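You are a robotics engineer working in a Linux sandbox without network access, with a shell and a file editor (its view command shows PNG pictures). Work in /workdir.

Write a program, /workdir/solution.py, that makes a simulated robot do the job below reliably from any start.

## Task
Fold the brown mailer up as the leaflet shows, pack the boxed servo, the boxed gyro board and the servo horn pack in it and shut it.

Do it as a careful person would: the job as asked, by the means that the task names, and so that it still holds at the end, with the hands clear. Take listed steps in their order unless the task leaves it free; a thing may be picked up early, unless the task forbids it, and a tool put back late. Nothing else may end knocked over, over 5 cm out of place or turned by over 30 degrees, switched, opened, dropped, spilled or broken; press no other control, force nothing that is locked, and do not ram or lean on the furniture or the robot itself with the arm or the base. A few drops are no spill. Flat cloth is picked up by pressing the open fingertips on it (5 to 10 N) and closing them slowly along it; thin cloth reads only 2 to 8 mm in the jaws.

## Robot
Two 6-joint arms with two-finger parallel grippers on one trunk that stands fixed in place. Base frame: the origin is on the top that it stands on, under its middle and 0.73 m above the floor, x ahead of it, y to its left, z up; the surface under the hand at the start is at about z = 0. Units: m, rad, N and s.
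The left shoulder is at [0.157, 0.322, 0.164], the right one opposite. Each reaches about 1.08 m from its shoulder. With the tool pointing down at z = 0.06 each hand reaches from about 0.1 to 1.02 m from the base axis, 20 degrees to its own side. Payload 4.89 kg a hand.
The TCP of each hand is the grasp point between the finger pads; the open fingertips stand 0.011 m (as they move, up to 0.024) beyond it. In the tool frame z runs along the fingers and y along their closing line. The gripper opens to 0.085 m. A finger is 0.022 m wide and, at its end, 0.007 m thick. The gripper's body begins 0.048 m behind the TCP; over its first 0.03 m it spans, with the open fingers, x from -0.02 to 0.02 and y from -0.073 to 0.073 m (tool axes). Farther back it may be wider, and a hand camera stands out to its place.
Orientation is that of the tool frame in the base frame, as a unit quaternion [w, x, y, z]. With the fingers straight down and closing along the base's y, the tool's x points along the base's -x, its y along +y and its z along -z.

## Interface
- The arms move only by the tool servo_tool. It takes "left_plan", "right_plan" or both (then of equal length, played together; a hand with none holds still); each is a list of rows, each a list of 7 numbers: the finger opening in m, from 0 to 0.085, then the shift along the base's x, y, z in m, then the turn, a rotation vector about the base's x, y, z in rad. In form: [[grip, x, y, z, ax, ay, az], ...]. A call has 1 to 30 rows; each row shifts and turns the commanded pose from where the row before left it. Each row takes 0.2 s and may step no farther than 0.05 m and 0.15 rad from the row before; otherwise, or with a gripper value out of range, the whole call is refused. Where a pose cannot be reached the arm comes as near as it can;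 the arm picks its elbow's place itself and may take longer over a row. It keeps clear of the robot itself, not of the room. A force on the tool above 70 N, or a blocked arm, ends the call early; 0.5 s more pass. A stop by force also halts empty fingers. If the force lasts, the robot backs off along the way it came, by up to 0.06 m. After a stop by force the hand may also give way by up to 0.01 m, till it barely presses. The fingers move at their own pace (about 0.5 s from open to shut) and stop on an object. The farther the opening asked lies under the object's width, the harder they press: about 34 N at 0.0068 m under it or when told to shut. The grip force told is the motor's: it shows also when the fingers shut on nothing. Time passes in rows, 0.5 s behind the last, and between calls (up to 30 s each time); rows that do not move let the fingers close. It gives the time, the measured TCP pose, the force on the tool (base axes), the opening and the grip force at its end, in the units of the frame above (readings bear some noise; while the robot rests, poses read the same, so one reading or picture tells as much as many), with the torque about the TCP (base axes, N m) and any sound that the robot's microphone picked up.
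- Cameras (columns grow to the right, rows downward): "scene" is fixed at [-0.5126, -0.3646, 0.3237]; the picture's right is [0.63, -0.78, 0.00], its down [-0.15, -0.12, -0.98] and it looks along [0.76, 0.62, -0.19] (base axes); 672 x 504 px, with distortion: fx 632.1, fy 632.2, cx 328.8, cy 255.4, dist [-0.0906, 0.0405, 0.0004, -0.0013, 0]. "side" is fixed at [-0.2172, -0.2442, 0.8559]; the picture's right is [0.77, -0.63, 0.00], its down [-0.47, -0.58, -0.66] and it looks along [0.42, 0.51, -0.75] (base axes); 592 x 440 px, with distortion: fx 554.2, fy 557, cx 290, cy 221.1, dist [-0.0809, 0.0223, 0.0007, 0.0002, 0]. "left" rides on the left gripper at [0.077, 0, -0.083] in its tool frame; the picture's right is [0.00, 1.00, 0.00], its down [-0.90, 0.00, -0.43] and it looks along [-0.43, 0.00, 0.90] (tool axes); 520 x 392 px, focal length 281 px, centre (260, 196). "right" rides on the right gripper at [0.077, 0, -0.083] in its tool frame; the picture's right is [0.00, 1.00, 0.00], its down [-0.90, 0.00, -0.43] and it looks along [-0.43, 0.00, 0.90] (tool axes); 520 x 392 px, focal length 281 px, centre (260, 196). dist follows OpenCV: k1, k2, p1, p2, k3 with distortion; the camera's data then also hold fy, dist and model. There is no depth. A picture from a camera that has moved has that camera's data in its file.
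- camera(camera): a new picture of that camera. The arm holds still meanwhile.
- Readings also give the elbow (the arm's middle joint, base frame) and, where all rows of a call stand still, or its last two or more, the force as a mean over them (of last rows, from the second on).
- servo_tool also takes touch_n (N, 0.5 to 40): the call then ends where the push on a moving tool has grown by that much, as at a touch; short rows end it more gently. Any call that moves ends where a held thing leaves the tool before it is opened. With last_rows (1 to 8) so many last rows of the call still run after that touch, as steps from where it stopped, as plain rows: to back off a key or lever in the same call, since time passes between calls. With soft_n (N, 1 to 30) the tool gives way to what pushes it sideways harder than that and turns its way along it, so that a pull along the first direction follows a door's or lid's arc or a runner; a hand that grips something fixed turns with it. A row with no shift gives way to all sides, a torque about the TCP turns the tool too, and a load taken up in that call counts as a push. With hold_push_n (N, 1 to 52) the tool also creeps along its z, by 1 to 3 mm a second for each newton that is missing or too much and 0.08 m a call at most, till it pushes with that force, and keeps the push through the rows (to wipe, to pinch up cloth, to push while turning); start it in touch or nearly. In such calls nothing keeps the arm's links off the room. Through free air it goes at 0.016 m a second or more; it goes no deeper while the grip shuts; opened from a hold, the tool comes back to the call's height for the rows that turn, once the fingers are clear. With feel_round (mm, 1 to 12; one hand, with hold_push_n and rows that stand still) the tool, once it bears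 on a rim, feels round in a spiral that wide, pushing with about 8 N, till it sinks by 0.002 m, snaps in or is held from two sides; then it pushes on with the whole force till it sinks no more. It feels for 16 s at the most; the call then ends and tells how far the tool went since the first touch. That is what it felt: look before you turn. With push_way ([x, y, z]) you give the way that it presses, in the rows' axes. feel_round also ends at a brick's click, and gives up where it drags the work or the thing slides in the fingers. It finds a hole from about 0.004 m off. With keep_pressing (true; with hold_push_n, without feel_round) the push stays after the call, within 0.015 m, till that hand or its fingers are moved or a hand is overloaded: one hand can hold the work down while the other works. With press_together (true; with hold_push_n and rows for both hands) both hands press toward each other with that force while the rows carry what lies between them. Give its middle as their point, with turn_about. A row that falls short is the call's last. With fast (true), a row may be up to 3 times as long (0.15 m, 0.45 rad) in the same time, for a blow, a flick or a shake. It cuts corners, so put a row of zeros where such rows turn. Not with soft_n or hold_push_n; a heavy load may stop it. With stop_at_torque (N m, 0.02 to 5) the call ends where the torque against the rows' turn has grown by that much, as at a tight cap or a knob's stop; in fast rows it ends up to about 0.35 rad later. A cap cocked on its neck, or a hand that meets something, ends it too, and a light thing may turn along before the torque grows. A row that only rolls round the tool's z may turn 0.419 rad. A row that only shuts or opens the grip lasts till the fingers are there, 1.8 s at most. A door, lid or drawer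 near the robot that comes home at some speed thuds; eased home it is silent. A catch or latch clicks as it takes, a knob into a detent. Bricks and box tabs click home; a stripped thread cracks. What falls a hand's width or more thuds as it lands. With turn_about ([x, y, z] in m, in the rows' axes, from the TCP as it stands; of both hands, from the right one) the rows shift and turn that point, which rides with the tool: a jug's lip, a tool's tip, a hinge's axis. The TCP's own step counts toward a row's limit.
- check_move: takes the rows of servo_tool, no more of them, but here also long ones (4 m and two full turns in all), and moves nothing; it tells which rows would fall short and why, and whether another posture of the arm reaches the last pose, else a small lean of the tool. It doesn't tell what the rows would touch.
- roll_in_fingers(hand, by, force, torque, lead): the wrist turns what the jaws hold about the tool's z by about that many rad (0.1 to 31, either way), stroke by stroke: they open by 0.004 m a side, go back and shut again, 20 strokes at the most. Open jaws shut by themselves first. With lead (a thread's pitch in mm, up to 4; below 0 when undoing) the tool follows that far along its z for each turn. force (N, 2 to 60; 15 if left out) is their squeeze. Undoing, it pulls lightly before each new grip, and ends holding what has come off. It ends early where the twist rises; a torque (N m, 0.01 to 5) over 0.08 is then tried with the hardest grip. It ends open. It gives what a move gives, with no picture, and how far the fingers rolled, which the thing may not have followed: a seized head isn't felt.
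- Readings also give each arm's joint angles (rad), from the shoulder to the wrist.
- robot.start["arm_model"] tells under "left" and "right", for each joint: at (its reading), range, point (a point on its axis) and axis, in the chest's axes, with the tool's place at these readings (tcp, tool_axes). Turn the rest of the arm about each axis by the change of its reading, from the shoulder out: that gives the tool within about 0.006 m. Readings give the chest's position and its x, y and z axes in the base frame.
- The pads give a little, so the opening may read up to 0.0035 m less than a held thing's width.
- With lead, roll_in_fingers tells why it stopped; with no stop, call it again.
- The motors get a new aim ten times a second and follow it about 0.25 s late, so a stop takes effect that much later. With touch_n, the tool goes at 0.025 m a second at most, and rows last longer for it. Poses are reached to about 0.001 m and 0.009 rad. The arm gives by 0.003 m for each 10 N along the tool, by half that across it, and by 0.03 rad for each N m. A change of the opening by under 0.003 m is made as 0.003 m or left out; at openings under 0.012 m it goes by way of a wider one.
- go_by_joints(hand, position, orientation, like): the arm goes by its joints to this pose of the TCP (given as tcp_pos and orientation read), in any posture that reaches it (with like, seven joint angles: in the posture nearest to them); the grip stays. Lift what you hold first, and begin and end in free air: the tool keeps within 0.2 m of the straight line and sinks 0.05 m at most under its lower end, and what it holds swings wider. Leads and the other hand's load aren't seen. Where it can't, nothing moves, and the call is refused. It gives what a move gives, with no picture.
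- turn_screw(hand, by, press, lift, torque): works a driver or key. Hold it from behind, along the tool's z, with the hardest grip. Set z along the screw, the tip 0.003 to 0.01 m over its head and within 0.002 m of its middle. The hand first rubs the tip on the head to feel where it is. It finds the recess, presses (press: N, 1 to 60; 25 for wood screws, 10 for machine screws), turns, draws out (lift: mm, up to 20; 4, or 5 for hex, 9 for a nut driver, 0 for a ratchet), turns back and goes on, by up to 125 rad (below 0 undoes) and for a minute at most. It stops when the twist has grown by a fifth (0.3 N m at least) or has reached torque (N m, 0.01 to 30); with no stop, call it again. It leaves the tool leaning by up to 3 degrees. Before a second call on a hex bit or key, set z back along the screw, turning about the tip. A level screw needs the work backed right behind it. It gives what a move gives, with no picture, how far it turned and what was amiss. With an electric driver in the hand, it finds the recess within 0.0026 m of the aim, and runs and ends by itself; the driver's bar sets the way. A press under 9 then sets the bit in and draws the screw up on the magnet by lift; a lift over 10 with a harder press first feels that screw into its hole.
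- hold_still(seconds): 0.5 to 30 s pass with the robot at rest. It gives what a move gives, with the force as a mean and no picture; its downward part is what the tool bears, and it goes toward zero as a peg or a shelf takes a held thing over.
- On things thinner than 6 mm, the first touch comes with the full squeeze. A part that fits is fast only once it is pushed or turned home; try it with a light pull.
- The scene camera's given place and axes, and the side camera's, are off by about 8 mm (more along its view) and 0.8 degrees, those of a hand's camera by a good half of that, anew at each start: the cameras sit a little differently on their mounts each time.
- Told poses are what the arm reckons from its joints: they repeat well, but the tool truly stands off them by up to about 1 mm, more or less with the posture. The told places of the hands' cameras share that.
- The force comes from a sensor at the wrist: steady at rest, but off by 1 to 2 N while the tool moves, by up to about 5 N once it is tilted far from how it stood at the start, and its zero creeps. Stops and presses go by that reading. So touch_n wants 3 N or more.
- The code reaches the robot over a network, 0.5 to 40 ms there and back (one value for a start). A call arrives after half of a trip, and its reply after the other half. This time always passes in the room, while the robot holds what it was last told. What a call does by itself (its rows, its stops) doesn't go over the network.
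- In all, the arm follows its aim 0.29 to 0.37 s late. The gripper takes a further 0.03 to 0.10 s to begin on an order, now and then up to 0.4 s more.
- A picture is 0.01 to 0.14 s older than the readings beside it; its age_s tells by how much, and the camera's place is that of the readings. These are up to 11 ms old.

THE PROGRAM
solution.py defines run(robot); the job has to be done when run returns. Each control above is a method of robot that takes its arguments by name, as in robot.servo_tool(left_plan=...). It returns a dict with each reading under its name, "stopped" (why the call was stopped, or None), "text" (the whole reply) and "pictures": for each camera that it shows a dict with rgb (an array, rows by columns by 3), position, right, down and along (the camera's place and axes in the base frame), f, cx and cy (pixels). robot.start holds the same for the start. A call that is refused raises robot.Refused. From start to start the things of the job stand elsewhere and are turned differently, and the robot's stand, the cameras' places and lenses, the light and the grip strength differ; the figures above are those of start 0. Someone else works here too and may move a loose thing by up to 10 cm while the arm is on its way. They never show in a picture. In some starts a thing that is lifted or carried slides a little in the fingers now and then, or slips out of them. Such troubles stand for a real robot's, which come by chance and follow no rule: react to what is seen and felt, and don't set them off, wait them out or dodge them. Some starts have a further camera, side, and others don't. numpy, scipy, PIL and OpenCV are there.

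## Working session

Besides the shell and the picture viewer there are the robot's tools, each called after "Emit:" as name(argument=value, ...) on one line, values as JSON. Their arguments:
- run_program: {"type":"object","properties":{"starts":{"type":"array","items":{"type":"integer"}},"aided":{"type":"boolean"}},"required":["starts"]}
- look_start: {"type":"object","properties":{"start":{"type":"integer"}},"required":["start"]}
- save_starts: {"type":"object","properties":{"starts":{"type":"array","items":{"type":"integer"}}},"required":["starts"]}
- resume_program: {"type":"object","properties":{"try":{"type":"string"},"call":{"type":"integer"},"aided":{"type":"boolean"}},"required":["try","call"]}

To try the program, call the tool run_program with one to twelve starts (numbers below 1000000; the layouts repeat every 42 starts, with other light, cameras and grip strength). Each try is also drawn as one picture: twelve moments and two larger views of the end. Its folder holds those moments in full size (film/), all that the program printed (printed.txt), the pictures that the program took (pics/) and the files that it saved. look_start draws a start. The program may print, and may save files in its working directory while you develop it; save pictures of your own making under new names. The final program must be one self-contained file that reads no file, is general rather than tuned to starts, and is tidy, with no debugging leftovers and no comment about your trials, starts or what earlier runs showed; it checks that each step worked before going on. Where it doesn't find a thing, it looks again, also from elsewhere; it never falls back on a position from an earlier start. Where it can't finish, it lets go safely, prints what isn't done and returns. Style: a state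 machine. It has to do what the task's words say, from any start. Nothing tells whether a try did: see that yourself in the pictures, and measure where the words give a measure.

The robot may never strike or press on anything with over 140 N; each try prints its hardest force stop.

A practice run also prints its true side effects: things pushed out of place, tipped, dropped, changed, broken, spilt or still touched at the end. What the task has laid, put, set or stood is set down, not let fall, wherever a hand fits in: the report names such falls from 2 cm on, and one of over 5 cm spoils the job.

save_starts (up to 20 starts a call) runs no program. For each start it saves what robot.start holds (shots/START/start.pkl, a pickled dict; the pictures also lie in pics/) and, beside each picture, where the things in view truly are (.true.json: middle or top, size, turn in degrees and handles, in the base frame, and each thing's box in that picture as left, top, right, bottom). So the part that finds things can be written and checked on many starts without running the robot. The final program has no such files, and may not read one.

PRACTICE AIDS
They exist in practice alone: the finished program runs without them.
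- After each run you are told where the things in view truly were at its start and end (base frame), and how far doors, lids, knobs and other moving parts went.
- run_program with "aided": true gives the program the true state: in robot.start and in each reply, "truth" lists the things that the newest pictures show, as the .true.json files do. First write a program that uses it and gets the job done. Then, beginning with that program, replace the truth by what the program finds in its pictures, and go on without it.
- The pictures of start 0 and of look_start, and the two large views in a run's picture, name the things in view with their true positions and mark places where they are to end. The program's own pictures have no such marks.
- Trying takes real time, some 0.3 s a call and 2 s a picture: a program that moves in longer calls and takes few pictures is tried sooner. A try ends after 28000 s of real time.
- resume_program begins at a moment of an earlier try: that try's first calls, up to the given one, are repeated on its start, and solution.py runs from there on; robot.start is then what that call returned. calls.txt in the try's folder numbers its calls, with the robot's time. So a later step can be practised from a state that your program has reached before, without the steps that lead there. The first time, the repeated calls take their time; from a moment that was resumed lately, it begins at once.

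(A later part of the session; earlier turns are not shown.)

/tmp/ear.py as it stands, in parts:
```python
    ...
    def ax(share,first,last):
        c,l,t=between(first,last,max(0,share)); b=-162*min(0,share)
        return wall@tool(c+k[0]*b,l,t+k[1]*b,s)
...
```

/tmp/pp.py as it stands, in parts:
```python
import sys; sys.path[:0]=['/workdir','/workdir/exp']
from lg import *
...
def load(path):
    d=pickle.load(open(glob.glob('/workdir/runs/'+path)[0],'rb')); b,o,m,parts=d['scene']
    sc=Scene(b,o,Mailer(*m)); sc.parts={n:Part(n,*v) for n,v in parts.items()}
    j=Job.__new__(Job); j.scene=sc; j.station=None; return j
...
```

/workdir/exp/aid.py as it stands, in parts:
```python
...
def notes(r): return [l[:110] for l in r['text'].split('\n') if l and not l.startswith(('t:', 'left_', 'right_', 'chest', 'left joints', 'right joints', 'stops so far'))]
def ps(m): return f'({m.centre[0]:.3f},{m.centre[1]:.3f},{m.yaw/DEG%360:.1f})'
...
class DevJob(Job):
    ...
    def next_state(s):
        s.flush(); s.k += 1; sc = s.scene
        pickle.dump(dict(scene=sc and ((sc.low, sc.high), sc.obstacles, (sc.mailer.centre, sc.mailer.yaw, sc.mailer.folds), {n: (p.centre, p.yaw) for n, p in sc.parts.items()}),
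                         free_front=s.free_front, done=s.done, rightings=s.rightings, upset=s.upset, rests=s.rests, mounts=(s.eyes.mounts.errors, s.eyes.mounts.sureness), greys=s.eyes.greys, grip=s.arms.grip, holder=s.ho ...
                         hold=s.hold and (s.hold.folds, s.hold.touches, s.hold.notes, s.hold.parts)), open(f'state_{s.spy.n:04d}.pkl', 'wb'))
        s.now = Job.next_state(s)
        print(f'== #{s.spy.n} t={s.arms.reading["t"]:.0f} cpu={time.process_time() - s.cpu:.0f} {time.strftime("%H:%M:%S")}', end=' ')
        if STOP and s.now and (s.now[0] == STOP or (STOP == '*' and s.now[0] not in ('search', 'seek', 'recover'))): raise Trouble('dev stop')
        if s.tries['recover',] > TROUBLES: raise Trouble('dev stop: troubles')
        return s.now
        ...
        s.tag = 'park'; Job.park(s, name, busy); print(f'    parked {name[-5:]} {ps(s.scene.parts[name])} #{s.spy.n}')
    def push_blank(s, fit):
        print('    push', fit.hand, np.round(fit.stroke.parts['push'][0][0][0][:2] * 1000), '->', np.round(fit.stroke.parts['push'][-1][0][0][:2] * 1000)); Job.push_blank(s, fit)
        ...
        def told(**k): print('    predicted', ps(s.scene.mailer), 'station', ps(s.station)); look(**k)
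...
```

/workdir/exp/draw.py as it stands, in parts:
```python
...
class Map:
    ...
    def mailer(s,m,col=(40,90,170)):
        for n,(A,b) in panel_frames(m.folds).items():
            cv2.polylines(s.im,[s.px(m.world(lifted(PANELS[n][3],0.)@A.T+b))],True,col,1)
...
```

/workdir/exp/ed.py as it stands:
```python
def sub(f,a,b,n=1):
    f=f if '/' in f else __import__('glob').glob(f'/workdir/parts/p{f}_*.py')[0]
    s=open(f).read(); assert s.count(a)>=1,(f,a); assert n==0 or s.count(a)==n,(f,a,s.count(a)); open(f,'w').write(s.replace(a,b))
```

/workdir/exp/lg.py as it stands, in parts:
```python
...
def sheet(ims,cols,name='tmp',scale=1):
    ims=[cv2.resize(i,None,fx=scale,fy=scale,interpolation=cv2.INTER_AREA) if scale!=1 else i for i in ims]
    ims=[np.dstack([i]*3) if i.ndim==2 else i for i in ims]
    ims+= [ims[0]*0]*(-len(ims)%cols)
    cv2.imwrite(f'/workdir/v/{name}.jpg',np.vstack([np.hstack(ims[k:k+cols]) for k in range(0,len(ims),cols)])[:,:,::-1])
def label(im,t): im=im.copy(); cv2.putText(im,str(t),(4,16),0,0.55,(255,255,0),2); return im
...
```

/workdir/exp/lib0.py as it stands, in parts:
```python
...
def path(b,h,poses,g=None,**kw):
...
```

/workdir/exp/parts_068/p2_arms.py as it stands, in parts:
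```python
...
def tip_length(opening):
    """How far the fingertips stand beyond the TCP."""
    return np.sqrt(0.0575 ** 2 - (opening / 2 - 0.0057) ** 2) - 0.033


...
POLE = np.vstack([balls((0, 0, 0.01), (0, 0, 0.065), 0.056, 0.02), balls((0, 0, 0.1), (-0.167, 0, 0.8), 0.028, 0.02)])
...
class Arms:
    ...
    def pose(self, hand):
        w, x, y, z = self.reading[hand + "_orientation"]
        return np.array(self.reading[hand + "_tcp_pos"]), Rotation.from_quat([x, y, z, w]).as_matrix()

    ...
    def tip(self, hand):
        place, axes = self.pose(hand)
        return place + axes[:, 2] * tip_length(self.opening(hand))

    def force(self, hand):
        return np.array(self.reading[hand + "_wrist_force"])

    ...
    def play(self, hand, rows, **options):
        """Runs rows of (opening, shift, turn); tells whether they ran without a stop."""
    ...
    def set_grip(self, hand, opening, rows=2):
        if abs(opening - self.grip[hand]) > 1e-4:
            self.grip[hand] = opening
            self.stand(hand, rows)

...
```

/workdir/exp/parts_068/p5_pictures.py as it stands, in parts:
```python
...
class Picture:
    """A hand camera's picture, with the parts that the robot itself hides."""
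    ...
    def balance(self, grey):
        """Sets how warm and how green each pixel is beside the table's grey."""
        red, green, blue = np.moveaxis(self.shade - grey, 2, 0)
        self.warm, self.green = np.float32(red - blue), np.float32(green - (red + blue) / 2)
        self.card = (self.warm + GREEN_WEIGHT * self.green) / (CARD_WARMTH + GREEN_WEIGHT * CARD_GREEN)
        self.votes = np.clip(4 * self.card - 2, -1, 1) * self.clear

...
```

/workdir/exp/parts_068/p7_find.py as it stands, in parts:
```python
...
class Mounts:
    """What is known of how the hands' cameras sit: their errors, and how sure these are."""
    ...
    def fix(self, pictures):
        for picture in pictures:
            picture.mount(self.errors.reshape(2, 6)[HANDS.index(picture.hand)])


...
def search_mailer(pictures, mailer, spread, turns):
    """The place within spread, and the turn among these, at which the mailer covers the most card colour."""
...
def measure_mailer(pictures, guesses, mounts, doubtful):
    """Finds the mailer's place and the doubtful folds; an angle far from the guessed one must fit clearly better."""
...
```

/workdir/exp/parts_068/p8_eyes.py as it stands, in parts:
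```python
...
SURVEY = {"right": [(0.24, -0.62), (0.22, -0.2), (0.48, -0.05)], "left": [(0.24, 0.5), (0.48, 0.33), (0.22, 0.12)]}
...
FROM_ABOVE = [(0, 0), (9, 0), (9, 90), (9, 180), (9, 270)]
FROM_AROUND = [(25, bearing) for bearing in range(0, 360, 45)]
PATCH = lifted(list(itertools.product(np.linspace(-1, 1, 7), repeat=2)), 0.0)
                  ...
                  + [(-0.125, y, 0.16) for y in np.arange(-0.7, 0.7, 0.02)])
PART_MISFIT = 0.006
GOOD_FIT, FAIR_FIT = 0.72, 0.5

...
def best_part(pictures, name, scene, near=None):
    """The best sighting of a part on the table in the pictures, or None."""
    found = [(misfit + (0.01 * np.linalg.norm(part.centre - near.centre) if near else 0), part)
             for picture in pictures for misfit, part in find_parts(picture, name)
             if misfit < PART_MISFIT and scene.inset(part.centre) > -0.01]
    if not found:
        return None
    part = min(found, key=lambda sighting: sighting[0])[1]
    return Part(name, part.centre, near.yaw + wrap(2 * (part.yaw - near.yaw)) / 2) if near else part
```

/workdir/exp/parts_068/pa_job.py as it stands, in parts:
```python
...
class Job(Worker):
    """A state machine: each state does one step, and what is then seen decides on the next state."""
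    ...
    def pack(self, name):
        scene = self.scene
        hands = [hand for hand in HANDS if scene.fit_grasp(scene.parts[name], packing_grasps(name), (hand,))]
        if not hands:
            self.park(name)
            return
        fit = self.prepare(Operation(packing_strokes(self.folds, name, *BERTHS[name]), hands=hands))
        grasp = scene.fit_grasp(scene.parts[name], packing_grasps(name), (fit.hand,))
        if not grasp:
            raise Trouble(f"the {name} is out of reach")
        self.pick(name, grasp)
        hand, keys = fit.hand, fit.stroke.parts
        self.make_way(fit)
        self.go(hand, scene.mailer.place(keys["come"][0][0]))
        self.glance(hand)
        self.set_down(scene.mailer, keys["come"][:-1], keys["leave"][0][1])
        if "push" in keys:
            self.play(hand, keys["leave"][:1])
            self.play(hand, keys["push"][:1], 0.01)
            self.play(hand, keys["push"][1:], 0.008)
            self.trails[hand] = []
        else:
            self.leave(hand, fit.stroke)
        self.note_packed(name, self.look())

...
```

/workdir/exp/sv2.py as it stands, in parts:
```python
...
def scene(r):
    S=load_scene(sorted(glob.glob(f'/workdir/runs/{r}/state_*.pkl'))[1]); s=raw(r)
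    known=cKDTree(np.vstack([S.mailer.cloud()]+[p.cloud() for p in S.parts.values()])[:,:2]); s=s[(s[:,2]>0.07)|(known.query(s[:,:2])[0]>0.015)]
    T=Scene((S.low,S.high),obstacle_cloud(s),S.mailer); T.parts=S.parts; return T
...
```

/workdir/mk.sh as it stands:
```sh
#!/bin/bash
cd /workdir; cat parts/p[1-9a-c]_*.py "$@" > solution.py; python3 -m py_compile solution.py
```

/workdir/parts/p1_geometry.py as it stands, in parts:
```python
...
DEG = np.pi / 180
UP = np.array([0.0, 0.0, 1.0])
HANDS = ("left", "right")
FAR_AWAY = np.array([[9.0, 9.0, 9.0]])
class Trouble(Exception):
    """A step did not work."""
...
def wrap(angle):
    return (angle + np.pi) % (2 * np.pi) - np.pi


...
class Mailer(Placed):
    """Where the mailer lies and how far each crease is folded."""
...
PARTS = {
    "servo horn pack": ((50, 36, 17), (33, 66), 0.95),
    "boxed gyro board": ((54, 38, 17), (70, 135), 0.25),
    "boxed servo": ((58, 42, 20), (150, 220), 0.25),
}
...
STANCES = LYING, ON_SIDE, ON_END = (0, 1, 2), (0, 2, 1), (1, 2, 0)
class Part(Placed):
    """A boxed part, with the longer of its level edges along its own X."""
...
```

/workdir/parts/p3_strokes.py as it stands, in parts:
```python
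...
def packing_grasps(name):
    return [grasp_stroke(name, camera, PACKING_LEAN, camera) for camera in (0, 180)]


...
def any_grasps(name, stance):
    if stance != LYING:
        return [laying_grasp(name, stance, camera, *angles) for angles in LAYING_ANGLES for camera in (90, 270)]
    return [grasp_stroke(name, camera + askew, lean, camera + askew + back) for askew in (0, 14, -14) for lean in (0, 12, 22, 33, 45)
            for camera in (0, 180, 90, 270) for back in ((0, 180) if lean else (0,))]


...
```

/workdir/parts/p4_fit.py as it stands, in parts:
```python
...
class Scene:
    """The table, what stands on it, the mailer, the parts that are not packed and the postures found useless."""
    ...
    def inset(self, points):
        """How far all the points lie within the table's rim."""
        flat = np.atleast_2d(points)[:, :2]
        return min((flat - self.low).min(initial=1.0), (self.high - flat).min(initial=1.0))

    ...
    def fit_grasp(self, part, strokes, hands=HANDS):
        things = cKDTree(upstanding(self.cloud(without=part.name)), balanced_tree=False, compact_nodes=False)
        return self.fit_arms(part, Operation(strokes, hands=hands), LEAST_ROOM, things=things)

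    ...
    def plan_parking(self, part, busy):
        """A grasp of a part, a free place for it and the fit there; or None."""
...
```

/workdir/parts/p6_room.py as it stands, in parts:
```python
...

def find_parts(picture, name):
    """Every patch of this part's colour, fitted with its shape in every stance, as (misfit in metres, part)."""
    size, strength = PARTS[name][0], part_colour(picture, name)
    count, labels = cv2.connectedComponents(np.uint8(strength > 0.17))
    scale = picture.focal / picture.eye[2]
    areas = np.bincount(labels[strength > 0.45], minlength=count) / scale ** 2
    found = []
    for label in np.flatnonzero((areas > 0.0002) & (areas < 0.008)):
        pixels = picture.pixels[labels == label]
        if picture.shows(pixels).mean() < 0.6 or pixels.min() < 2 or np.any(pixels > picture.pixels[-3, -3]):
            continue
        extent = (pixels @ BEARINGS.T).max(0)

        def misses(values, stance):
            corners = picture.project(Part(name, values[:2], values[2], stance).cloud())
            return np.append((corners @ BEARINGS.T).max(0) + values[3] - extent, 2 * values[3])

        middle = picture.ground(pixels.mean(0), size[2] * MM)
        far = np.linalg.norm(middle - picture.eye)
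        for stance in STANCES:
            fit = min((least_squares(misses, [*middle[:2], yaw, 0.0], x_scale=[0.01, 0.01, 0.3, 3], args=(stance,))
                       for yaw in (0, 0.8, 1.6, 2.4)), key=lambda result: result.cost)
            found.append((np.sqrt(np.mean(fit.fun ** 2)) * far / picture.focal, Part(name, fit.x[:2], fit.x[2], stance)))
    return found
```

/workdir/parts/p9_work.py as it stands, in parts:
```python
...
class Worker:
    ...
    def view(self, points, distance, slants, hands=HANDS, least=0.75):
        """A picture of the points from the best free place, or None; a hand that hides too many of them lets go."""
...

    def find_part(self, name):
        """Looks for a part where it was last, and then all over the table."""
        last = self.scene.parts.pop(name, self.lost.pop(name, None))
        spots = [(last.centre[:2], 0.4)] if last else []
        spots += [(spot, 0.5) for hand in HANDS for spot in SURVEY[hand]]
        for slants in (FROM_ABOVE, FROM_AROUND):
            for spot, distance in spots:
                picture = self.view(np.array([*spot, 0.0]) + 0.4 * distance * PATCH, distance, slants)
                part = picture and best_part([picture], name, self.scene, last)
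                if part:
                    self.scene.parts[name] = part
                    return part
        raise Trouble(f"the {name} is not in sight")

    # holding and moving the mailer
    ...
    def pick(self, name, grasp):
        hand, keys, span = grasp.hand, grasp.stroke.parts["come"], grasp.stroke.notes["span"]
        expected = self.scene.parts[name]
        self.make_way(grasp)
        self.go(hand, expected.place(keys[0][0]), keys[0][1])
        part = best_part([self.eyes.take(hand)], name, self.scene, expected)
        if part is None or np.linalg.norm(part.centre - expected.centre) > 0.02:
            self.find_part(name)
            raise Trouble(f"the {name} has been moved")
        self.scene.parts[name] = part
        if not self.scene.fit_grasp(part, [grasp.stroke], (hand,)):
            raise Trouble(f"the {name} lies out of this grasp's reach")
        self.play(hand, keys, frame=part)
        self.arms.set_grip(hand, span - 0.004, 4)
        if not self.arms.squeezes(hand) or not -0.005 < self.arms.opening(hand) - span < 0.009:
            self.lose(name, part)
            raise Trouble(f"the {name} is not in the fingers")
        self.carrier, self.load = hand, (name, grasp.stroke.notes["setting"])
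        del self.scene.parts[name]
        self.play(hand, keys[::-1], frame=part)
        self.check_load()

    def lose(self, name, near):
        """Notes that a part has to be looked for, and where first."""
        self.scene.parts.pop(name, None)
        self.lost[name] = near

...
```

```bash
cd /workdir && python3 - <<'E'
import sys
sys.path.insert(0,'exp')
from ed import sub
sub('6','''def find_parts(picture, name):
    """Every patch of this part's colour, fitted with its shape in every stance, as (misfit in metres, part)."""''','''def find_parts(picture, name, stances):
    """Every patch of this part's colour, fitted with its shape in each stance, as (misfit in metres, part)."""''')
sub('6','for stance in STANCES:','for stance in stances:')
sub('8','PART_MISFIT = 0.006\n','PART_MISFIT, STANCE_DOUBT = 0.006, 0.0005\n')
sub('8','''    """The best sighting of a part on the table in the pictures, or None."""
    found = [(misfit + (0.01 * np.linalg.norm(part.centre - near.centre) if near else 0), part)
             for picture in pictures for misfit, part in find_parts(picture, name)
             if misfit < PART_MISFIT and scene.inset(part.centre) > -0.01]
    if not found:
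        return None
    part = min(found, key=lambda sighting: sighting[0])[1]
    return Part(name, part.centre, near.yaw + wrap(2 * (part.yaw - near.yaw)) / 2) if near else part
''','''    """The best sighting of a part on the table in the pictures, or None; one never seen before is taken to lie flat."""
    def doubt(part):
        return 0.01 * np.linalg.norm(part.centre - near.centre) + STANCE_DOUBT * (part.stance != near.stance) if near else 0

    found = [(misfit + doubt(part), part) for picture in pictures for misfit, part in find_parts(picture, name, STANCES if near else [LYING])
             if misfit < PART_MISFIT and scene.inset(part.centre) > -0.01]
    if not found:
        return None
    part = min(found, key=lambda sighting: sighting[0])[1]
    return Part(name, part.centre, near.yaw + wrap(2 * (part.yaw - near.yaw)) / 2, part.stance) if near else part
''')
sub('9','''    def find_part(self, name):
        """Looks for a part where it was last, and then all over the table."""
        last = self.scene.parts.pop(name, self.lost.pop(name, None))
        spots = [(last.centre[:2], 0.4)] if last else []
        spots += [(spot, 0.5) for hand in HANDS for spot in SURVEY[hand]]
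        for slants in (FROM_ABOVE, FROM_AROUND):
            for spot, distance in spots:
                picture = self.view(np.array([*spot, 0.0]) + 0.4 * distance * PATCH, distance, slants)
                part = picture and best_part([picture], name, self.scene, last)
                if part:
                    self.scene.parts[name] = part
                    return part
        raise Trouble(f"the {name} is not in sight")
''','''    def sight(self, name, spot, distance, slants, near):
        picture = self.view(np.array([*spot, 0.0]) + 0.4 * distance * PATCH, distance, slants)
        return picture and best_part([picture], name, self.scene, near)

    def find_part(self, name):
        """Looks for a part where it was last, and then all over the table; a closer look tells how it stands."""
        last = self.scene.parts.pop(name, self.lost.pop(name, None))
        spots = [(last.centre[:2], 0.4)] if last else []
        spots += [(spot, 0.5) for hand in HANDS for spot in SURVEY[hand]]
        for slants, (spot, distance) in itertools.product((FROM_ABOVE, FROM_AROUND), spots):
            if part := self.sight(name, spot, distance, slants, last):
                self.scene.parts[name] = self.sight(name, part.centre[:2], 0.32, FROM_ABOVE, part) or part
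                return
        raise Trouble(f"the {name} is not in sight")
''')
sub('9','''        if part is None or np.linalg.norm(part.centre - expected.centre) > 0.02:
            self.find_part(name)
            raise Trouble(f"the {name} has been moved")
        self.scene.parts[name] = part
''','''        if part is None or np.linalg.norm(part.centre - expected.centre) > 0.02:
            self.lose(name, part or expected)
            raise Trouble(f"the {name} has been moved")
        self.scene.parts[name] = part
        if part.stance != expected.stance:
            raise Trouble(f"the {name} stands on another face")
''')
sub('a','''        hands = [hand for hand in HANDS if scene.fit_grasp(scene.parts[name], packing_grasps(name), (hand,))]
''','''        lying = scene.parts[name].stance == LYING
        hands = [hand for hand in HANDS if lying and scene.fit_grasp(scene.parts[name], packing_grasps(name), (hand,))]
''')
sub('exp/aid.py',"{n: (p.centre, p.yaw) for n, p in sc.parts.items()}","{n: (p.centre, p.yaw, p.stance) for n, p in sc.parts.items()}")
sub('exp/aid.py',"    def push_blank(s, fit):","""    def find_part(s, name):
        s.tag = 'seek'; s.t = {}; Job.find_part(s, name); p = s.scene.parts[name]; print('    found', ps(p), p.stance, 'true', {k: v for k, v in s.t.get(name, {}).items() if k in ('centre', 'yaw', 'tilt')})
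    def push_blank(s, fit):""")
E
./mk.sh; cat /tmp/pp.py; OMP_NUM_THREADS=1 python3 - <<'E'
import sys; sys.path[:0]=['/workdir','/workdir/exp']
from lg import *
d=pickle.load(open('runs/069_start208/state_0550.pkl','rb')); b,o,m,parts=d['scene']
sc=Scene(b,o,Mailer(*m)); sc.parts={n:Part(n,*v) for n,v in parts.items()}
for name in PARTS:
  for st in (ON_SIDE,ON_END):
    G=any_grasps(name,st); out=[]
    for g in G[::2]:
        p=Part(name,(0.35,0.25),0,st); s2=Scene(b,FAR_AWAY,Mailer((0.3,-0.5),0))
        a=sum(bool(s2.fit_grasp(Part(name,(0.35,0.25),y*DEG,st),[g])) for y in range(0,360,45))
        c=sum(bool(s2.fit_grasp(Part(name,(0.35,0.25),y*DEG),[g.notes['setting']])) for y in range(0,360,45))
        def low(s):
            (pl,ax),_,_=s.parts['come'][-1]; tip=pl+ax[:,2]*tip_length(s.notes['span']); return round(1000*(tip[2]-0.011*abs(ax[2,0])),1)
        out.append((a,c,low(g),low(g.notes['setting'])))
    print(name,st,out)
p=sc.parts['boxed gyro board']=Part('boxed gyro board',(0.268,0.2),171*DEG,ON_END)
t=time.time(); plan=sc.plan_parking(p,FAR_AWAY); print(plan and (plan[0].hand,plan[0].room,any_grasps(p.name,p.stance).index(plan[0].stroke),ps(plan[1])),time.time()-t)
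E
```

```text
import sys; sys.path[:0]=['/workdir','/workdir/exp']
from lg import *
import solution as S
def load(path):
    d=pickle.load(open(glob.glob('/workdir/runs/'+path)[0],'rb')); b,o,m,parts=d['scene']
    sc=Scene(b,o,Mailer(*m)); sc.parts={n:Part(n,*v) for n,v in parts.items()}
    j=Job.__new__(Job); j.scene=sc; j.station=None; return j
if __name__=='__main__':
    j=load(sys.argv[1]); sc=j.scene; m=sc.mailer
    print(ps(m), {k:round(v,3) for k,v in sc.card_gaps(m,FLAT_CARD,FLAT_CARD).items()}, sc.low, sc.high)
    for spot,inward in PUSH_SPOTS:
        ok=[(h[0],st) for st in PUSH_STYLES for h in HANDS if sc.bodies_along(m,h,pushing(spot,inward,st),sc.things,0.002)[1]]
        print(spot,inward,m.world([*spot,0])[:2].round(3),round((inward+m.yaw/DEG)%360),ok)
    t=time.time()
    for st in itertools.islice(filter(j.blank_suits, sc.stations([j.front_operation()], m, 0.04)),6): print(ps(st),round(time.time()-t))
    import matplotlib; matplotlib.use('Agg'); import matplotlib.pyplot as plt
    plt.figure(figsize=(8,9)); o=sc.obstacles[:-1]; plt.scatter(o[:,0],o[:,1],c=o[:,2],s=3); c=m.cloud(); plt.plot(c[:,0],c[:,1],'.',color='tan'); plt.axis('equal'); plt.grid(); plt.savefig('/workdir/v/tmp.png')
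servo horn pack (0, 2, 1) [(8, 8, 9.9, 4.8), (8, 7, 12.0, 4.8), (8, 8, 7.6, 7.9), (8, 8, 7.2, 7.8), (8, 8, 8.6, 5.2)]
servo horn pack (1, 2, 0) [(8, 8, 23.9, 12.8), (8, 7, 26.0, 12.9), (8, 8, 21.6, 16.9), (8, 8, 21.2, 15.9), (8, 8, 22.6, 13.2)]
boxed gyro board (0, 2, 1) [(8, 8, 11.9, 5.9), (8, 7, 14.0, 6.0), (8, 8, 9.6, 9.2), (8, 8, 9.2, 9.0), (8, 8, 10.6, 6.4)]
boxed gyro board (1, 2, 0) [(8, 8, 27.9, 15.1), (8, 7, 30.0, 15.2), (8, 8, 25.6, 19.4), (8, 8, 25.2, 18.1), (8, 8, 26.6, 15.5)]
boxed servo (0, 2, 1) [(8, 8, 15.9, 9.4), (8, 7, 18.0, 9.5), (8, 8, 13.6, 12.9), (8, 8, 13.2, 12.5), (8, 8, 14.6, 9.9)]
boxed servo (1, 2, 0) [(8, 8, 31.9, 18.6), (8, 7, 34.0, 18.7), (8, 8, 29.6, 23.2), (8, 8, 29.2, 21.7), (8, 8, 30.6, 19.1)]
('left', 0.014, 0, '(0.520,0.440,171.0)') 0.03726506233215332
```

```bash
cd /workdir && sed -n 40,46p runs/069_start192/calls.txt; cat > solution.py <<'E'
import cv2, numpy as np
def run(robot):
    s = robot.start
    print({k: s[k] for k in ('left_tcp_pos', 'left_orientation', 'left_opening', 'left_wrist_force', 'stopped')})
    r = robot.camera(camera='left')
    t = r['truth']; t = t['things'] if isinstance(t, dict) else t
    print([x for x in t if 'gyro' in x['name']])
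E
```

```text
40 74.9 s camera
41 110.1 s servo_tool
42 110.2 s camera
43 112.1 s servo_tool
44 113.9 s servo_tool
45 116.7 s servo_tool
46 120.8 s servo_tool
```

Emit:
resume_program(try="069_start192", call=43, aided=true)

```text
start 192: the program ran to its end; ended at 112 s after 1 calls; force stops 0; side effects: pk board is still touched; picture: runs/070_start192/film.png
truly, at the start (base frame, m): brown mailer middle [0.04, 0.225, 0.002], turned -77.0 degrees; boxed servo middle [0.316, 0.412, 0.01], turned 167.0 degrees; brown mailer inside top [0.044, 0.226, 0.003], turned -77.0 degrees; boxed gyro board middle [0.25, 0.076, 0.009], turned -117.0 degrees; servo horn pack middle [0.217, -0.062, 0.009], turned 133.0 degrees; mailer leaflet middle [0.534, 0.141, 0.133], turned -81.0 degrees; brown mailer tuck flap middle [0.29, 0.283, 0.002], turned to -0.0 degrees (shut 90.0, open 0.0); brown mailer left lid wing middle [0.186, 0.367, 0.002], turned to 0.0 degrees (shut 90.0, open 0.0); light switch rocker middle [0.734, 0.45, 0.463], turned to 7.0 degrees (shut -7.0, open 7.0); brown mailer lid middle [0.21, 0.265, 0.002], turned to -0.0 degrees (shut 90.0, open 0.0); brown mailer right lid wing middle [0.234, 0.162, 0.002], turned to 0.0 degrees (shut 90.0, open 0.0); brown mailer left back ear middle [0.098, 0.356, 0.002], turned to 0.0 degrees (shut 90.0, open 0.0); brown mailer right back ear middle [0.151, 0.133, 0.002], turned to 0.0 degrees (shut 90.0, open 0.0); brown mailer back wall middle [0.126, 0.245, 0.002], turned to -0.0 degrees (shut 90.0, open 0.0)
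truly, at the end (base frame, m): brown mailer middle [0.04, 0.225, 0.002], turned -77.0 degrees; boxed servo middle [0.316, 0.412, 0.01], turned 167.0 degrees; brown mailer inside top [0.044, 0.226, 0.003], turned -77.0 degrees; boxed gyro board middle [0.273, 0.021, 0.008], turned -116.0 degrees; servo horn pack middle [0.217, -0.062, 0.009], turned 133.0 degrees; brown mailer right lid wing middle [0.234, 0.162, 0.002], turned to 0.0 degrees (shut 90.0, open 0.0); brown mailer right back ear middle [0.151, 0.133, 0.002], turned to 0.0 degrees (shut 90.0, open 0.0); brown mailer right inner wall middle [0.084, 0.036, 0.002], turned to 0.0 degrees (shut 90.0, open 0.0); brown mailer right wall top middle [0.077, 0.069, 0.002], turned to 0.0 degrees (shut 90.0, open 0.0); brown mailer right outer wall middle [0.069, 0.103, 0.002], turned to -0.0 degrees (shut 90.0, open 0.0); brown mailer lid middle [0.21, 0.265, 0.002], turned to -0.0 degrees (shut 90.0, open 0.0); brown mailer back wall middle [0.126, 0.245, 0.002], turned to -0.0 degrees (shut 90.0, open 0.0); brown mailer tuck flap middle [0.29, 0.283, 0.002], turned to -0.0 degrees (shut 90.0, open 0.0); brown mailer right front ear middle [-0.018, 0.093, 0.002], turned to -0.0 degrees (shut 90.0, open 0.0); mailer leaflet middle [0.534, 0.141, 0.133], turned -81.0 degrees; brown mailer left back ear middle [0.098, 0.356, 0.002], turned to 0.0 degrees (shut 90.0, open 0.0)
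truly, parts that move: brown mailer tuck flap turns from 90 (shut) to 0 (open) degrees: -0 at the start, -0 to -0 on the way, -0 at the end; brown mailer left lid wing turns from 90 (shut) to 0 (open) degrees: 0 at the start, 0 to 0 on the way, 0 at the end; light switch rocker turns from -7 (shut) to 7 (open) degrees: 7 at the start, 7 to 7 on the way, 7 at the end; brown mailer lid turns from 90 (shut) to 0 (open) degrees: -0 at the start, -0 to -0 on the way, -0 at the end; brown mailer right lid wing turns from 90 (shut) to 0 (open) degrees: 0 at the start, 0 to 0 on the way, 0 at the end; brown mailer left back ear turns from 90 (shut) to 0 (open) degrees: 0 at the start, 0 to 0 on the way, 0 at the end; brown mailer right back ear turns from 90 (shut) to 0 (open) degrees: 0 at the start, 0 to 0 on the way, 0 at the end; brown mailer back wall turns from 90 (shut) to 0 (open) degrees: -0 at the start, -0 to -0 on the way, -0 at the end
{'left_tcp_pos': [0.2506, 0.0728, 0.0335], 'left_orientation': [0.008, 0.853, 0.522, 0.003], 'left_opening': 0.0644, 'left_wrist_force': [3.1, -1.0, 13.4], 'stopped': None}
[{'name': 'boxed gyro board', 'centre': [0.273, 0.021, 0.008], 'size': [0.054, 0.038, 0.017], 'yaw': -116.0, 'tilt': 0, 'foot_top_z': [0.0, 0.017]}]
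```

```bash
cd /workdir && sed -n 268,365p parts/p2_arms.py
```

```text
class Arms:
    """Moves the hands and keeps the newest readings."""

    def __init__(self, robot):
        self.robot = robot
        self.reading = robot.start
        self.grip = {hand: WIDE_OPEN for hand in HANDS}
        self.aim = {hand: self.pose(hand) for hand in HANDS}
        self.clicks = 0

    def keep(self, reading):
        self.reading = reading
        self.clicks += sum(row.count("click") for row in reading["text"].splitlines() if row.startswith("heard"))

    def pose(self, hand):
        w, x, y, z = self.reading[hand + "_orientation"]
        return np.array(self.reading[hand + "_tcp_pos"]), Rotation.from_quat([x, y, z, w]).as_matrix()

    def opening(self, hand):
        return float(np.clip(self.reading[hand + "_opening"], 0.0, WIDE_OPEN))

    def tip(self, hand):
        place, axes = self.pose(hand)
        return place + axes[:, 2] * tip_length(self.opening(hand))

    def force(self, hand):
        return np.array(self.reading[hand + "_wrist_force"])

    def squeezes(self, hand):
        return self.reading[hand + "_finger_force"] > 3

    def joints(self, hand):
        return np.delete(self.reading[hand + "_joint angles"], 2)

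    def body(self, hand):
        return Body(hand, self.joints(hand), self.opening(hand))

    def play(self, hand, rows, **options):
        """Runs rows of (opening, shift, turn); tells whether they ran without a stop."""
        plan = [[float(opening), *map(float, shift), *map(float, rotvec)] for opening, shift, rotvec in rows]
        for first in range(0, len(plan), 30):
            try:
                self.keep(self.robot.servo_tool(**{hand + "_plan": plan[first:first + 30]}, **options))
            except self.robot.Refused as refusal:
                self.aim[hand] = self.pose(hand)
                raise Trouble(f"a move was refused: {refusal}") from refusal
            if self.reading["stopped"] or "hold_push_n" in options:
                self.aim[hand] = self.pose(hand)
            if self.reading["stopped"]:
                return False
        return True

    def follow(self, hand, poses, step=0.02, openings=None, **options):
        """Goes through the poses in straight rows of at most this step."""
        rows, (place, axes) = [], self.aim[hand]
        for index, pose in enumerate(poses):
            if openings is not None:
                self.grip[hand] = openings[index]
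            shift, rotvec = pose[0] - place, turn_between(axes, pose[1])
            count = int(max(np.linalg.norm(shift) / step, np.linalg.norm(rotvec) / min(0.14, 12 * step))) + 1
            rows += [(self.grip[hand], shift / count, rotvec / count)] * count
            place, axes = self.aim[hand] = pose
        return self.play(hand, rows, **options)

    def shift(self, hand, by, step=0.02, **options):
        place, axes = self.aim[hand]
        return self.follow(hand, [(place + by, axes)], step, **options)

    def stand(self, hand, rows=2, **options):
        return self.play(hand, [(self.grip[hand], np.zeros(3), np.zeros(3))] * rows, **options)

    def set_grip(self, hand, opening, rows=2):
        if abs(opening - self.grip[hand]) > 1e-4:
            self.grip[hand] = opening
            self.stand(hand, rows)

    def miss(self, hand, pose):
        place, axes = self.pose(hand)
        return np.linalg.norm(place - pose[0]) + 0.1 * np.linalg.norm(turn_between(axes, pose[1]))

    def wait(self, seconds):
        self.keep(self.robot.hold_still(seconds=float(seconds)))

    def surroundings(self, hand, cloud, *margins):
        return Surroundings(hand, max(self.opening(hand), self.grip[hand]), self.body(other(hand)), cloud, *margins)

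    def travel(self, hand, pose, space):
        """Goes toward a pose along a planned way through free space, if there is one; tells whether it set out."""
        goal = solve_joints(hand, pose)
        poses = None if goal is None else plan_travel(space, self.joints(hand), goal)
        if poses is None:
            return False
        self.aim[hand] = self.pose(hand)
        if not self.follow(hand, poses, 0.048) and "left the tool" not in self.reading["stopped"]:
            passed = int(np.argmin([self.miss(hand, step) for step in poses]))
            self.follow(hand, [self.pose(hand), *poses[:passed][:-4:-1]])
            raise Knock(f"the {hand} arm met something on its way")
        return True
```

```bash
cd /workdir && python3 - <<'E'
import sys
sys.path.insert(0,'exp')
from ed import sub
sub('9','''        self.play(hand, keys, frame=part)
        self.arms.set_grip(hand, span - 0.004, 4)
''','''        free = self.arms.force(hand)[2]
        self.play(hand, keys, frame=part)
        if self.arms.force(hand)[2] > free + 6:
            self.lose(name, part)
            raise Trouble(f"a finger has landed on the {name}")
        self.arms.set_grip(hand, span - 0.004, 4)
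''')
E
cat > /tmp/f192.py <<'E'
RESUME, STOP, TROUBLES = '/workdir/runs/069_start192/state_0044.pkl', 'raise_front', 8
_resume = DevJob.resume
def _r(s, path):
    _resume(s, path); s.trails['left'] = [((s.arms.pose('left')[0] + 0.085 * UP, s.arms.pose('left')[1]), 0.062)]
    s.lost['boxed gyro board'] = Part('boxed gyro board', (0.25, 0.076), -117 * DEG)
DevJob.resume = _r
_pb = DevJob.push_blank
def _p(s, fit): raise KeyError('stop here')
DevJob.push_blank = _p
E
./mk.sh exp/aid.py /tmp/f192.py; sed -n 150,266p parts/p2_arms.py
```

```text
            "table": (self.links[:, 2] - self.links[:, 3]).min() - 0.02,
            "room": min((flat - radii - ROOM_LOW).min(), (ROOM_HIGH - flat - radii).min()),
        }

    def gaps_to(self, near):
        return {
            "arm": min(gap(self.whole, near.upper) - 0.04, gap(self.upper, near.moving) - 0.04,
                       gap(self.moving, near.links) - 0.025, gap(self.links, near.hand) - 0.025),
            "hand": gap(self.hand, near.hand) - 0.008,
        }


def gap(a, b):
    return (cdist(a[:, :3], b[:, :3]) - a[:, 3:] - b[:, 3]).min()


def clearance(tree, shape):
    """The room between balls and a tree of points."""
    return min(1.0, (tree.query(shape[:, :3], distance_upper_bound=0.15)[0] - shape[:, 3]).min())


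POLE = np.vstack([balls((0, 0, 0.01), (0, 0, 0.065), 0.056, 0.02), balls((0, 0, 0.1), (-0.167, 0, 0.8), 0.028, 0.02)])
ROOM_LOW, ROOM_HIGH = np.array([-0.24, -0.92]), np.array([0.665, 0.8])


# Postures in which an arm waits: facing ahead, inward or outward.
RESTS = np.array([(pan, lift, elbow, lift + elbow, np.pi / 2, 0.0)
                  for pan, lift, elbow in ((-0.1, -0.3, 1.25), (1.25, -0.55, 1.42), (-1.0, -0.45, 1.33))])
RESTING = {hand: [Body(hand, joints, WIDE_OPEN) for joints in RESTS] for hand in HANDS}
SWINGING = np.vstack([Body(hand, RESTS[0] + [pan, 0.3, 0, 0, 0, 0], WIDE_OPEN).upper[5:13]
                      for hand in HANDS for pan in (0.0, 0.3, 0.6, 0.9, 1.2)])
JOINT_WEIGHT = np.array([0.7, 0.7, 0.55, 0.3, 0.28, 0.1])


class Surroundings:
    """Tells how much room a travelling arm has, beyond the margins that it should keep."""

    def __init__(self, hand, opening, neighbour, cloud, margin=0.02, inset=None):
        self.hand, self.opening, self.neighbour, self.margin, self.inset = hand, opening, neighbour, margin, inset
        self.tree = cKDTree(cloud)

    def gaps(self, joints):
        body = Body(self.hand, joints, self.opening)
        return {**body.gaps(), **body.gaps_to(self.neighbour),
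                "low": (body.hand[:, 2] - body.hand[:, 3]).min() - self.margin,
                "things": min(clearance(self.tree, body.moving) - self.margin, clearance(self.tree, body.swept) - 0.012),
                "over the table": self.inset(body.place) - 0.05 if self.inset else 1.0}

    def room(self, joints):
        return -1.0 if joints is None else min(self.gaps(joints).values())


def line(a, b, weights, step):
    return np.linspace(a, b, int(np.linalg.norm((b - a) * weights) / step) + 2)


def plan_path(gaps, start, goal, weights, low, high, rounds):
    """States that lead from start to goal with no gap shut (two trees grown together), or None."""
    rng = np.random.default_rng(1)
    at_goal = gaps(goal)
    allowed = {name: min(0.0, value - 0.001, at_goal[name] - 0.001) for name, value in gaps(start).items()}

    def clear(state):
        return all(value >= allowed.get(name, 0.0) for name, value in gaps(state).items())

    def free(a, b):
        return all(clear(state) for state in rng.permutation(line(a, b, weights, 0.012)[1:]))

    def grow(tree, aim, far):
        distances = np.linalg.norm((np.array([node for node, _ in tree]) - aim) * weights, axis=1)
        nearest = int(np.argmin(distances))
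        node = tree[nearest][0]
        new = node + min(1.0, far / max(distances[nearest], 1e-6)) * (aim - node)
        if not free(node, new):
            return None
        tree.append((new, nearest))
        return new

    def branch(tree):
        nodes, index = [], len(tree) - 1
        while index is not None:
            node, index = tree[index]
            nodes.append(node)
        return nodes

    if free(start, goal):
        return [start, goal]
    trees = [[(start, None)], [(goal, None)]]
    for count in range(rounds):
        new = grow(trees[count % 2], rng.uniform(low, high), 0.12)
        if new is not None and grow(trees[1 - count % 2], new, np.inf) is not None:
            path = branch(trees[0])[::-1] + branch(trees[1])[1:]
            break
    else:
        return None
    path = [path[0]] + [state for a, b in zip(path, path[1:]) for state in line(a, b, weights, 0.06)[1:]]
    short = [start]
    while len(path) > 1:
        skip = next(k for k in range(len(path) - 1, 0, -1) if k == 1 or free(path[0], path[k]))
        path = path[skip:]
        short.append(path[0])
    return short


def plan_travel(space, start, goal):
    """TCP poses that take an arm from one posture to another through free space, or None."""
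    if min(Body(space.hand, goal, space.opening).gaps_to(space.neighbour).values()) < -0.008:
        return None
    slack = np.array([0.4, 0.6, 0.6, 0.6, 0.5, 0.6])
    low = np.maximum(np.minimum(start, goal) - slack, JOINT_LOW)
    high = np.minimum(np.maximum(start, goal) + slack, JOINT_HIGH)
    path = plan_path(space.gaps, start, goal, JOINT_WEIGHT, low, high, 2000)
    return path and [skeleton(space.hand, joints)[0]
                     for a, b in zip(path, path[1:]) for joints in (*line(a, b, JOINT_WEIGHT, 0.035)[1:], b)]


# ---------------------------------------------------------------- driving the arms
```

Emit:
resume_program(try="069_start192", call=44, aided=true)

```text
start 192: the program ran to its end; ended at 232 s after 35 calls; force stops 0; side effects: none; picture: runs/071_start192/film.png
truly, at the start (base frame, m): brown mailer middle [0.04, 0.225, 0.002], turned -77.0 degrees; boxed servo middle [0.316, 0.412, 0.01], turned 167.0 degrees; brown mailer inside top [0.044, 0.226, 0.003], turned -77.0 degrees; boxed gyro board middle [0.25, 0.076, 0.009], turned -117.0 degrees; servo horn pack middle [0.217, -0.062, 0.009], turned 133.0 degrees; mailer leaflet middle [0.534, 0.141, 0.133], turned -81.0 degrees; brown mailer tuck flap middle [0.29, 0.283, 0.002], turned to -0.0 degrees (shut 90.0, open 0.0); brown mailer left lid wing middle [0.186, 0.367, 0.002], turned to 0.0 degrees (shut 90.0, open 0.0); light switch rocker middle [0.734, 0.45, 0.463], turned to 7.0 degrees (shut -7.0, open 7.0); brown mailer lid middle [0.21, 0.265, 0.002], turned to -0.0 degrees (shut 90.0, open 0.0); brown mailer right lid wing middle [0.234, 0.162, 0.002], turned to 0.0 degrees (shut 90.0, open 0.0); brown mailer left back ear middle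 [0.098, 0.356, 0.002], turned to 0.0 degrees (shut 90.0, open 0.0); brown mailer right back ear middle [0.151, 0.133, 0.002], turned to 0.0 degrees (shut 90.0, open 0.0); brown mailer back wall middle [0.126, 0.245, 0.002], turned to -0.0 degrees (shut 90.0, open 0.0)
truly, at the end (base frame, m): brown mailer middle [0.04, 0.225, 0.002], turned -77.0 degrees; boxed servo middle [0.442, 0.52, 0.01], turned 166.0 degrees; brown mailer inside top [0.044, 0.226, 0.003], turned -77.0 degrees; boxed gyro board middle [0.278, -0.481, 0.009], turned -54.0 degrees; servo horn pack middle [0.217, -0.062, 0.009], turned 133.0 degrees
truly, parts that move: brown mailer tuck flap turns from 90 (shut) to 0 (open) degrees: -0 at the start, -0 to -0 on the way, -0 at the end; brown mailer left lid wing turns from 90 (shut) to 0 (open) degrees: 0 at the start, 0 to 0 on the way, 0 at the end; light switch rocker turns from -7 (shut) to 7 (open) degrees: 7 at the start, 7 to 7 on the way, 7 at the end; brown mailer lid turns from 90 (shut) to 0 (open) degrees: -0 at the start, -0 to -0 on the way, -0 at the end; brown mailer right lid wing turns from 90 (shut) to 0 (open) degrees: 0 at the start, 0 to 0 on the way, 0 at the end; brown mailer left back ear turns from 90 (shut) to 0 (open) degrees: 0 at the start, 0 to 0 on the way, 0 at the end; brown mailer right back ear turns from 90 (shut) to 0 (open) degrees: 0 at the start, 0 to 0 on the way, 0 at the end; brown mailer back wall turns from 90 (shut) to 0 (open) degrees: -0 at the start, -0 to -0 on the way, -0 at the end
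  File "solution.py", line 2862, in dev_run
  File "solution.py", line 2490, in run
  File "solution.py", line 2510, in step
  File "solution.py", line 2853, in place_blank
  File "solution.py", line 2577, in place_blank
  File "solution.py", line 2872, in _p

calls 35 t 231.9 cpu 83
```

```bash
cd /workdir && head -12 runs/071_start192/out.txt | cut -c1-200; cat > /tmp/f208.py <<'E'
RESUME, STOP, TROUBLES = '/workdir/runs/069_start208/state_0547.pkl', 'fold_wing', 8
E
./mk.sh exp/aid.py /tmp/f208.py; python3 - <<'E'
import json,glob
fs=sorted(glob.glob('/workdir/runs/068_start200/pics/*.json'),key=lambda f:int(f.split('/')[-1].split('_')[0]))
for f in fs:
    n=int(f.split('/')[-1].split('_')[0])
    if 600<n<900 and ('left' in f or 'right' in f):
        d=json.load(open(f)); print(n,f.split('_')[-1][0],[round(v,2) for v in d['position']],end='; ')
E
```

```text
== #0 t=114 cpu=0 02:52:11 recover
    look 0.91/630 (0.040,0.225,283.0) err 1.4,-1.0,0.3  
== #7 t=129 cpu=2 02:52:29 seek boxed gyro board
    found (0.260,0.024,215.6) (0, 2, 1) true {'centre': [0.261, 0.024, 0.019], 'yaw': -145.0, 'tilt': 90}
== #11 t=136 cpu=4 02:52:36 place_blank
    parked servo (0.440,0.520,346.3) #23
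    parked board (0.280,-0.480,305.6) #35
Traceback (most recent call last):
  File "solution.py", line 2862, in dev_run
    try: job.run()
         ~~~~~~~^^
  File "solution.py", line 2490, in run
610 r [0.35, -0.4, 0.53]; 612 r [0.37, -0.57, 0.46]; 614 r [0.55, -0.47, 0.46]; 621 r [0.22, 0.36, 0.19]; 627 r [0.43, -0.25, 0.2]; 636 r [0.35, -0.27, 0.53]; 639 r [0.37, -0.57, 0.46]; 641 r [0.55, -0.47, 0.46]; 645 l [0.37, -0.23, 0.21]; 653 l [0.61, 0.48, 0.18]; 660 l [0.42, -0.29, 0.2]; 671 r [0.31, -0.34, 0.53]; 673 r [0.11, -0.2, 0.45]; 675 r [0.29, -0.1, 0.46]; 678 r [0.31, -0.27, 0.53]; 680 r [0.11, -0.2, 0.46]; 682 r [0.29, -0.1, 0.46]; 685 r [0.31, -0.27, 0.53]; 687 r [0.11, -0.2, 0.46]; 689 r [0.29, -0.1, 0.46]; 702 r [0.34, -0.29, 0.53]; 704 r [0.12, -0.11, 0.46]; 706 r [0.32, -0.05, 0.46]; 709 r [0.27, -0.23, 0.53]; 711 r [0.12, -0.11, 0.46]; 713 r [0.31, -0.06, 0.46]; 725 r [0.31, -0.34, 0.53]; 727 r [0.11, -0.2, 0.46]; 729 r [0.29, -0.1, 0.46]; 732 r [0.38, -0.63, 0.23]; 749 r [0.37, -0.34, 0.53]; 751 r [0.11, -0.2, 0.46]; 753 r [0.29, -0.1, 0.46]; 765 r [0.34, -0.37, 0.53]; 767 r [0.12, -0.19, 0.46]; 769 r [0.32, -0.14, 0.46]; 772 r [0.47, -0.53, 0.22]; 783 r [0.61, -0.48, 0.18]; 788 r [0.37, -0.34, 0.2]; 794 r [0.27, -0.31, 0.53]; 796 r [0.12, -0.19, 0.46]; 798 r [0.31, -0.13, 0.46]; 802 l [0.31, -0.27, 0.21]; 809 l [0.38, -0.26, 0.21]; 820 r [0.29, -0.4, 0.53]; 822 r [0.23, -0.6, 0.46]; 825 r [0.51, -0.58, 0.46]; 831 l [0.39, -0.31, 0.21]; 840 r [0.42, -0.49, 0.21]; 855 r [0.36, -0.43, 0.53]; 857 r [0.26, -0.58, 0.46]; 859 r [0.46, -0.58, 0.46]; 864 l [0.37, -0.13, 0.22]; 876 r [0.35, -0.43, 0.52]; 878 r [0.25, -0.58, 0.45]; 880 r [0.45, -0.58, 0.45]; 887 r [0.41, -0.28, 0.21]; 894 r [0.29, -0.5, 0.22]; 897 r [0.29, -0.28, 0.52]; 899 r [0.2, -0.46, 0.45]; 
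```

Emit:
resume_program(try="069_start208", call=547, aided=true)

```text
start 208: the program ran to its end; ended at 1926 s after 60 calls; force stops 0; side effects: none; picture: runs/072_start208/film.png
truly, at the start (base frame, m): brown mailer middle [0.108, 0.224, 0.002], turned -99.0 degrees; boxed servo middle [0.279, 0.401, 0.01], turned 111.0 degrees; brown mailer inside top [0.112, 0.223, 0.003], turned -99.0 degrees; boxed gyro board middle [0.203, -0.077, 0.009], turned 148.0 degrees; servo horn pack middle [0.406, -0.06, 0.009], turned 91.0 degrees; mailer leaflet middle [0.566, 0.074, 0.133], turned -97.0 degrees; brown mailer tuck flap middle [0.362, 0.182, 0.002], turned to -0.0 degrees (shut 90.0, open 0.0); brown mailer right lid wing middle [0.263, 0.092, 0.002], turned to 0.0 degrees (shut 90.0, open 0.0); brown mailer lid middle [0.28, 0.196, 0.002], turned to -0.0 degrees (shut 90.0, open 0.0); brown mailer left lid wing middle [0.297, 0.3, 0.002], turned to 0.0 degrees (shut 90.0, open 0.0); brown mailer left back ear middle [0.212, 0.323, 0.002], turned to 0.0 degrees (shut 90.0, open 0.0); brown mailer left inner wall middle [0.139, 0.415, 0.002], turned to 0.0 degrees (shut 90.0, open 0.0); brown mailer right back ear middle [0.175, 0.096, 0.002], turned to 0.0 degrees (shut 90.0, open 0.0); brown mailer left wall top middle [0.133, 0.382, 0.002], turned to 0.0 degrees (shut 90.0, open 0.0); light switch rocker middle [0.734, 0.35, 0.463], turned to 7.0 degrees (shut -7.0, open 7.0); brown mailer back wall middle [0.195, 0.21, 0.002], turned to -0.0 degrees (shut 90.0, open 0.0)
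truly, at the end (base frame, m): brown mailer middle [0.281, -0.041, 0.002], turned -91.0 degrees; boxed servo middle [0.278, -0.089, 0.013], turned -1.0 degrees; brown mailer inside top [0.285, -0.041, 0.003], turned -91.0 degrees; boxed gyro board middle [0.281, 0.011, 0.012], turned 176.0 degrees; servo horn pack middle [0.279, -0.038, 0.012], turned 180.0 degrees; light switch rocker middle [0.734, 0.35, 0.463], turned to 7.0 degrees (shut -7.0, open 7.0); brown mailer tuck flap middle [0.338, -0.041, 0.202], turned to 0.8 degrees (shut 90.0, open 0.0)
truly, parts that move: brown mailer tuck flap turns from 90 (shut) to 0 (open) degrees: -0 at the start, -0.1 to 4.1 on the way, 0.8 at the end; brown mailer right lid wing turns from 90 (shut) to 0 (open) degrees: 0 at the start, 0 to 0.1 on the way, 0 at the end; brown mailer lid turns from 90 (shut) to 0 (open) degrees: -0 at the start, -0.4 to 13.1 on the way, 0.2 at the end; brown mailer left lid wing turns from 90 (shut) to 0 (open) degrees: 0 at the start, -8.6 to 0.8 on the way, 0.6 at the end; brown mailer left back ear turns from 90 (shut) to 0 (open) degrees: 0 at the start, -38.1 to 156.3 on the way, 89.5 at the end; brown mailer left inner wall turns from 90 (shut) to 0 (open) degrees: 0 at the start, 0 to 108.8 on the way, 86.6 at the end; brown mailer right back ear turns from 90 (shut) to 0 (open) degrees: 0 at the start, -38.1 to 155.2 on the way, 89.5 at the end; brown mailer left wall top turns from 90 (shut) to 0 (open) degrees: 0 at the start, 0 to 94.2 on the way, 92.8 at the end
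== #59 t=1921 cpu=9 03:34:45 The mailer is not finished: dev stop. Done so far: back, boxed gyro board, boxed servo, left wall, right wall, servo horn
calls 60 t 1926.4 cpu 9
```

```bash
cd /workdir && cat > /tmp/r200.py <<'E'
import sys,json; sys.path[:0]=['/workdir','/workdir/exp']
from lg import *
import solution as S
d=pickle.load(open(sorted(glob.glob('runs/069_start200/state_*.pkl'))[-7],'rb')); b,o,m,parts=d['scene']
def pic(n):
    f=glob.glob(f'runs/068_start200/pics/{n}_*.png')[0]; h=f.split('_')[-1][:-4]
    p=Picture(h,json.load(open(f[:-3]+'json'))|{'rgb':cv2.imread(f)[:,:,::-1].copy()},POLE); p.balance(d['greys'][h]); return p
if __name__=='__main__':
    M=Mounts(*d['mounts']); P=[pic(n) for n in (725,727,729)]; M.fix(P)
    g=search_mailer(P,Mailer((0.3,-0.28),0,m[2]),0.14,range(0,360,8)); f=measure_mailer(P,[g],M,[]); print(ps(f.mailer),f.agreement,{k:round(v) for k,v in m[2].items()})
    sc=Scene(b,o,f.mailer); q=pic(732); M.fix([q]); part=best_part([q],'servo horn pack',sc); print(ps(part))
    pickle.dump((b,o,(f.mailer.centre,f.mailer.yaw,f.mailer.folds),(part.centre,part.yaw)),open('/tmp/s200.pkl','wb'))
    fs=sorted(int(x.split('/')[-1].split('_')[0]) for x in glob.glob('runs/068_start200/pics/*t.json'))
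    close=[n for n in fs if n>900 and pic(n).told[0][2]<0.35]; print(close)
    sheet([label(pic(n).rgb,n) for n in [725,732]+close[:10]],4,scale=0.7)
E
./mk.sh; OMP_NUM_THREADS=1 python3 /tmp/r200.py
```

```text
(0.318,-0.321,120.0) 0.7472924187725631 {'base': 0, 'front': 90, 'back': 89, 'lid': 1, 'flap': 2, 'left front ear': 90, 'left back ear': 90, 'left wing': 0, 'left outer': 89, 'left top': 90, 'left inner': 90, 'right front ear': 90, 'right back ear': 90, 'right wing': 0, 'right outer': 90, 'right top': 90, 'right inner': 90}
(0.360,-0.640,94.3)
[934, 941, 970, 979, 1002, 1009, 1045, 1055]
```

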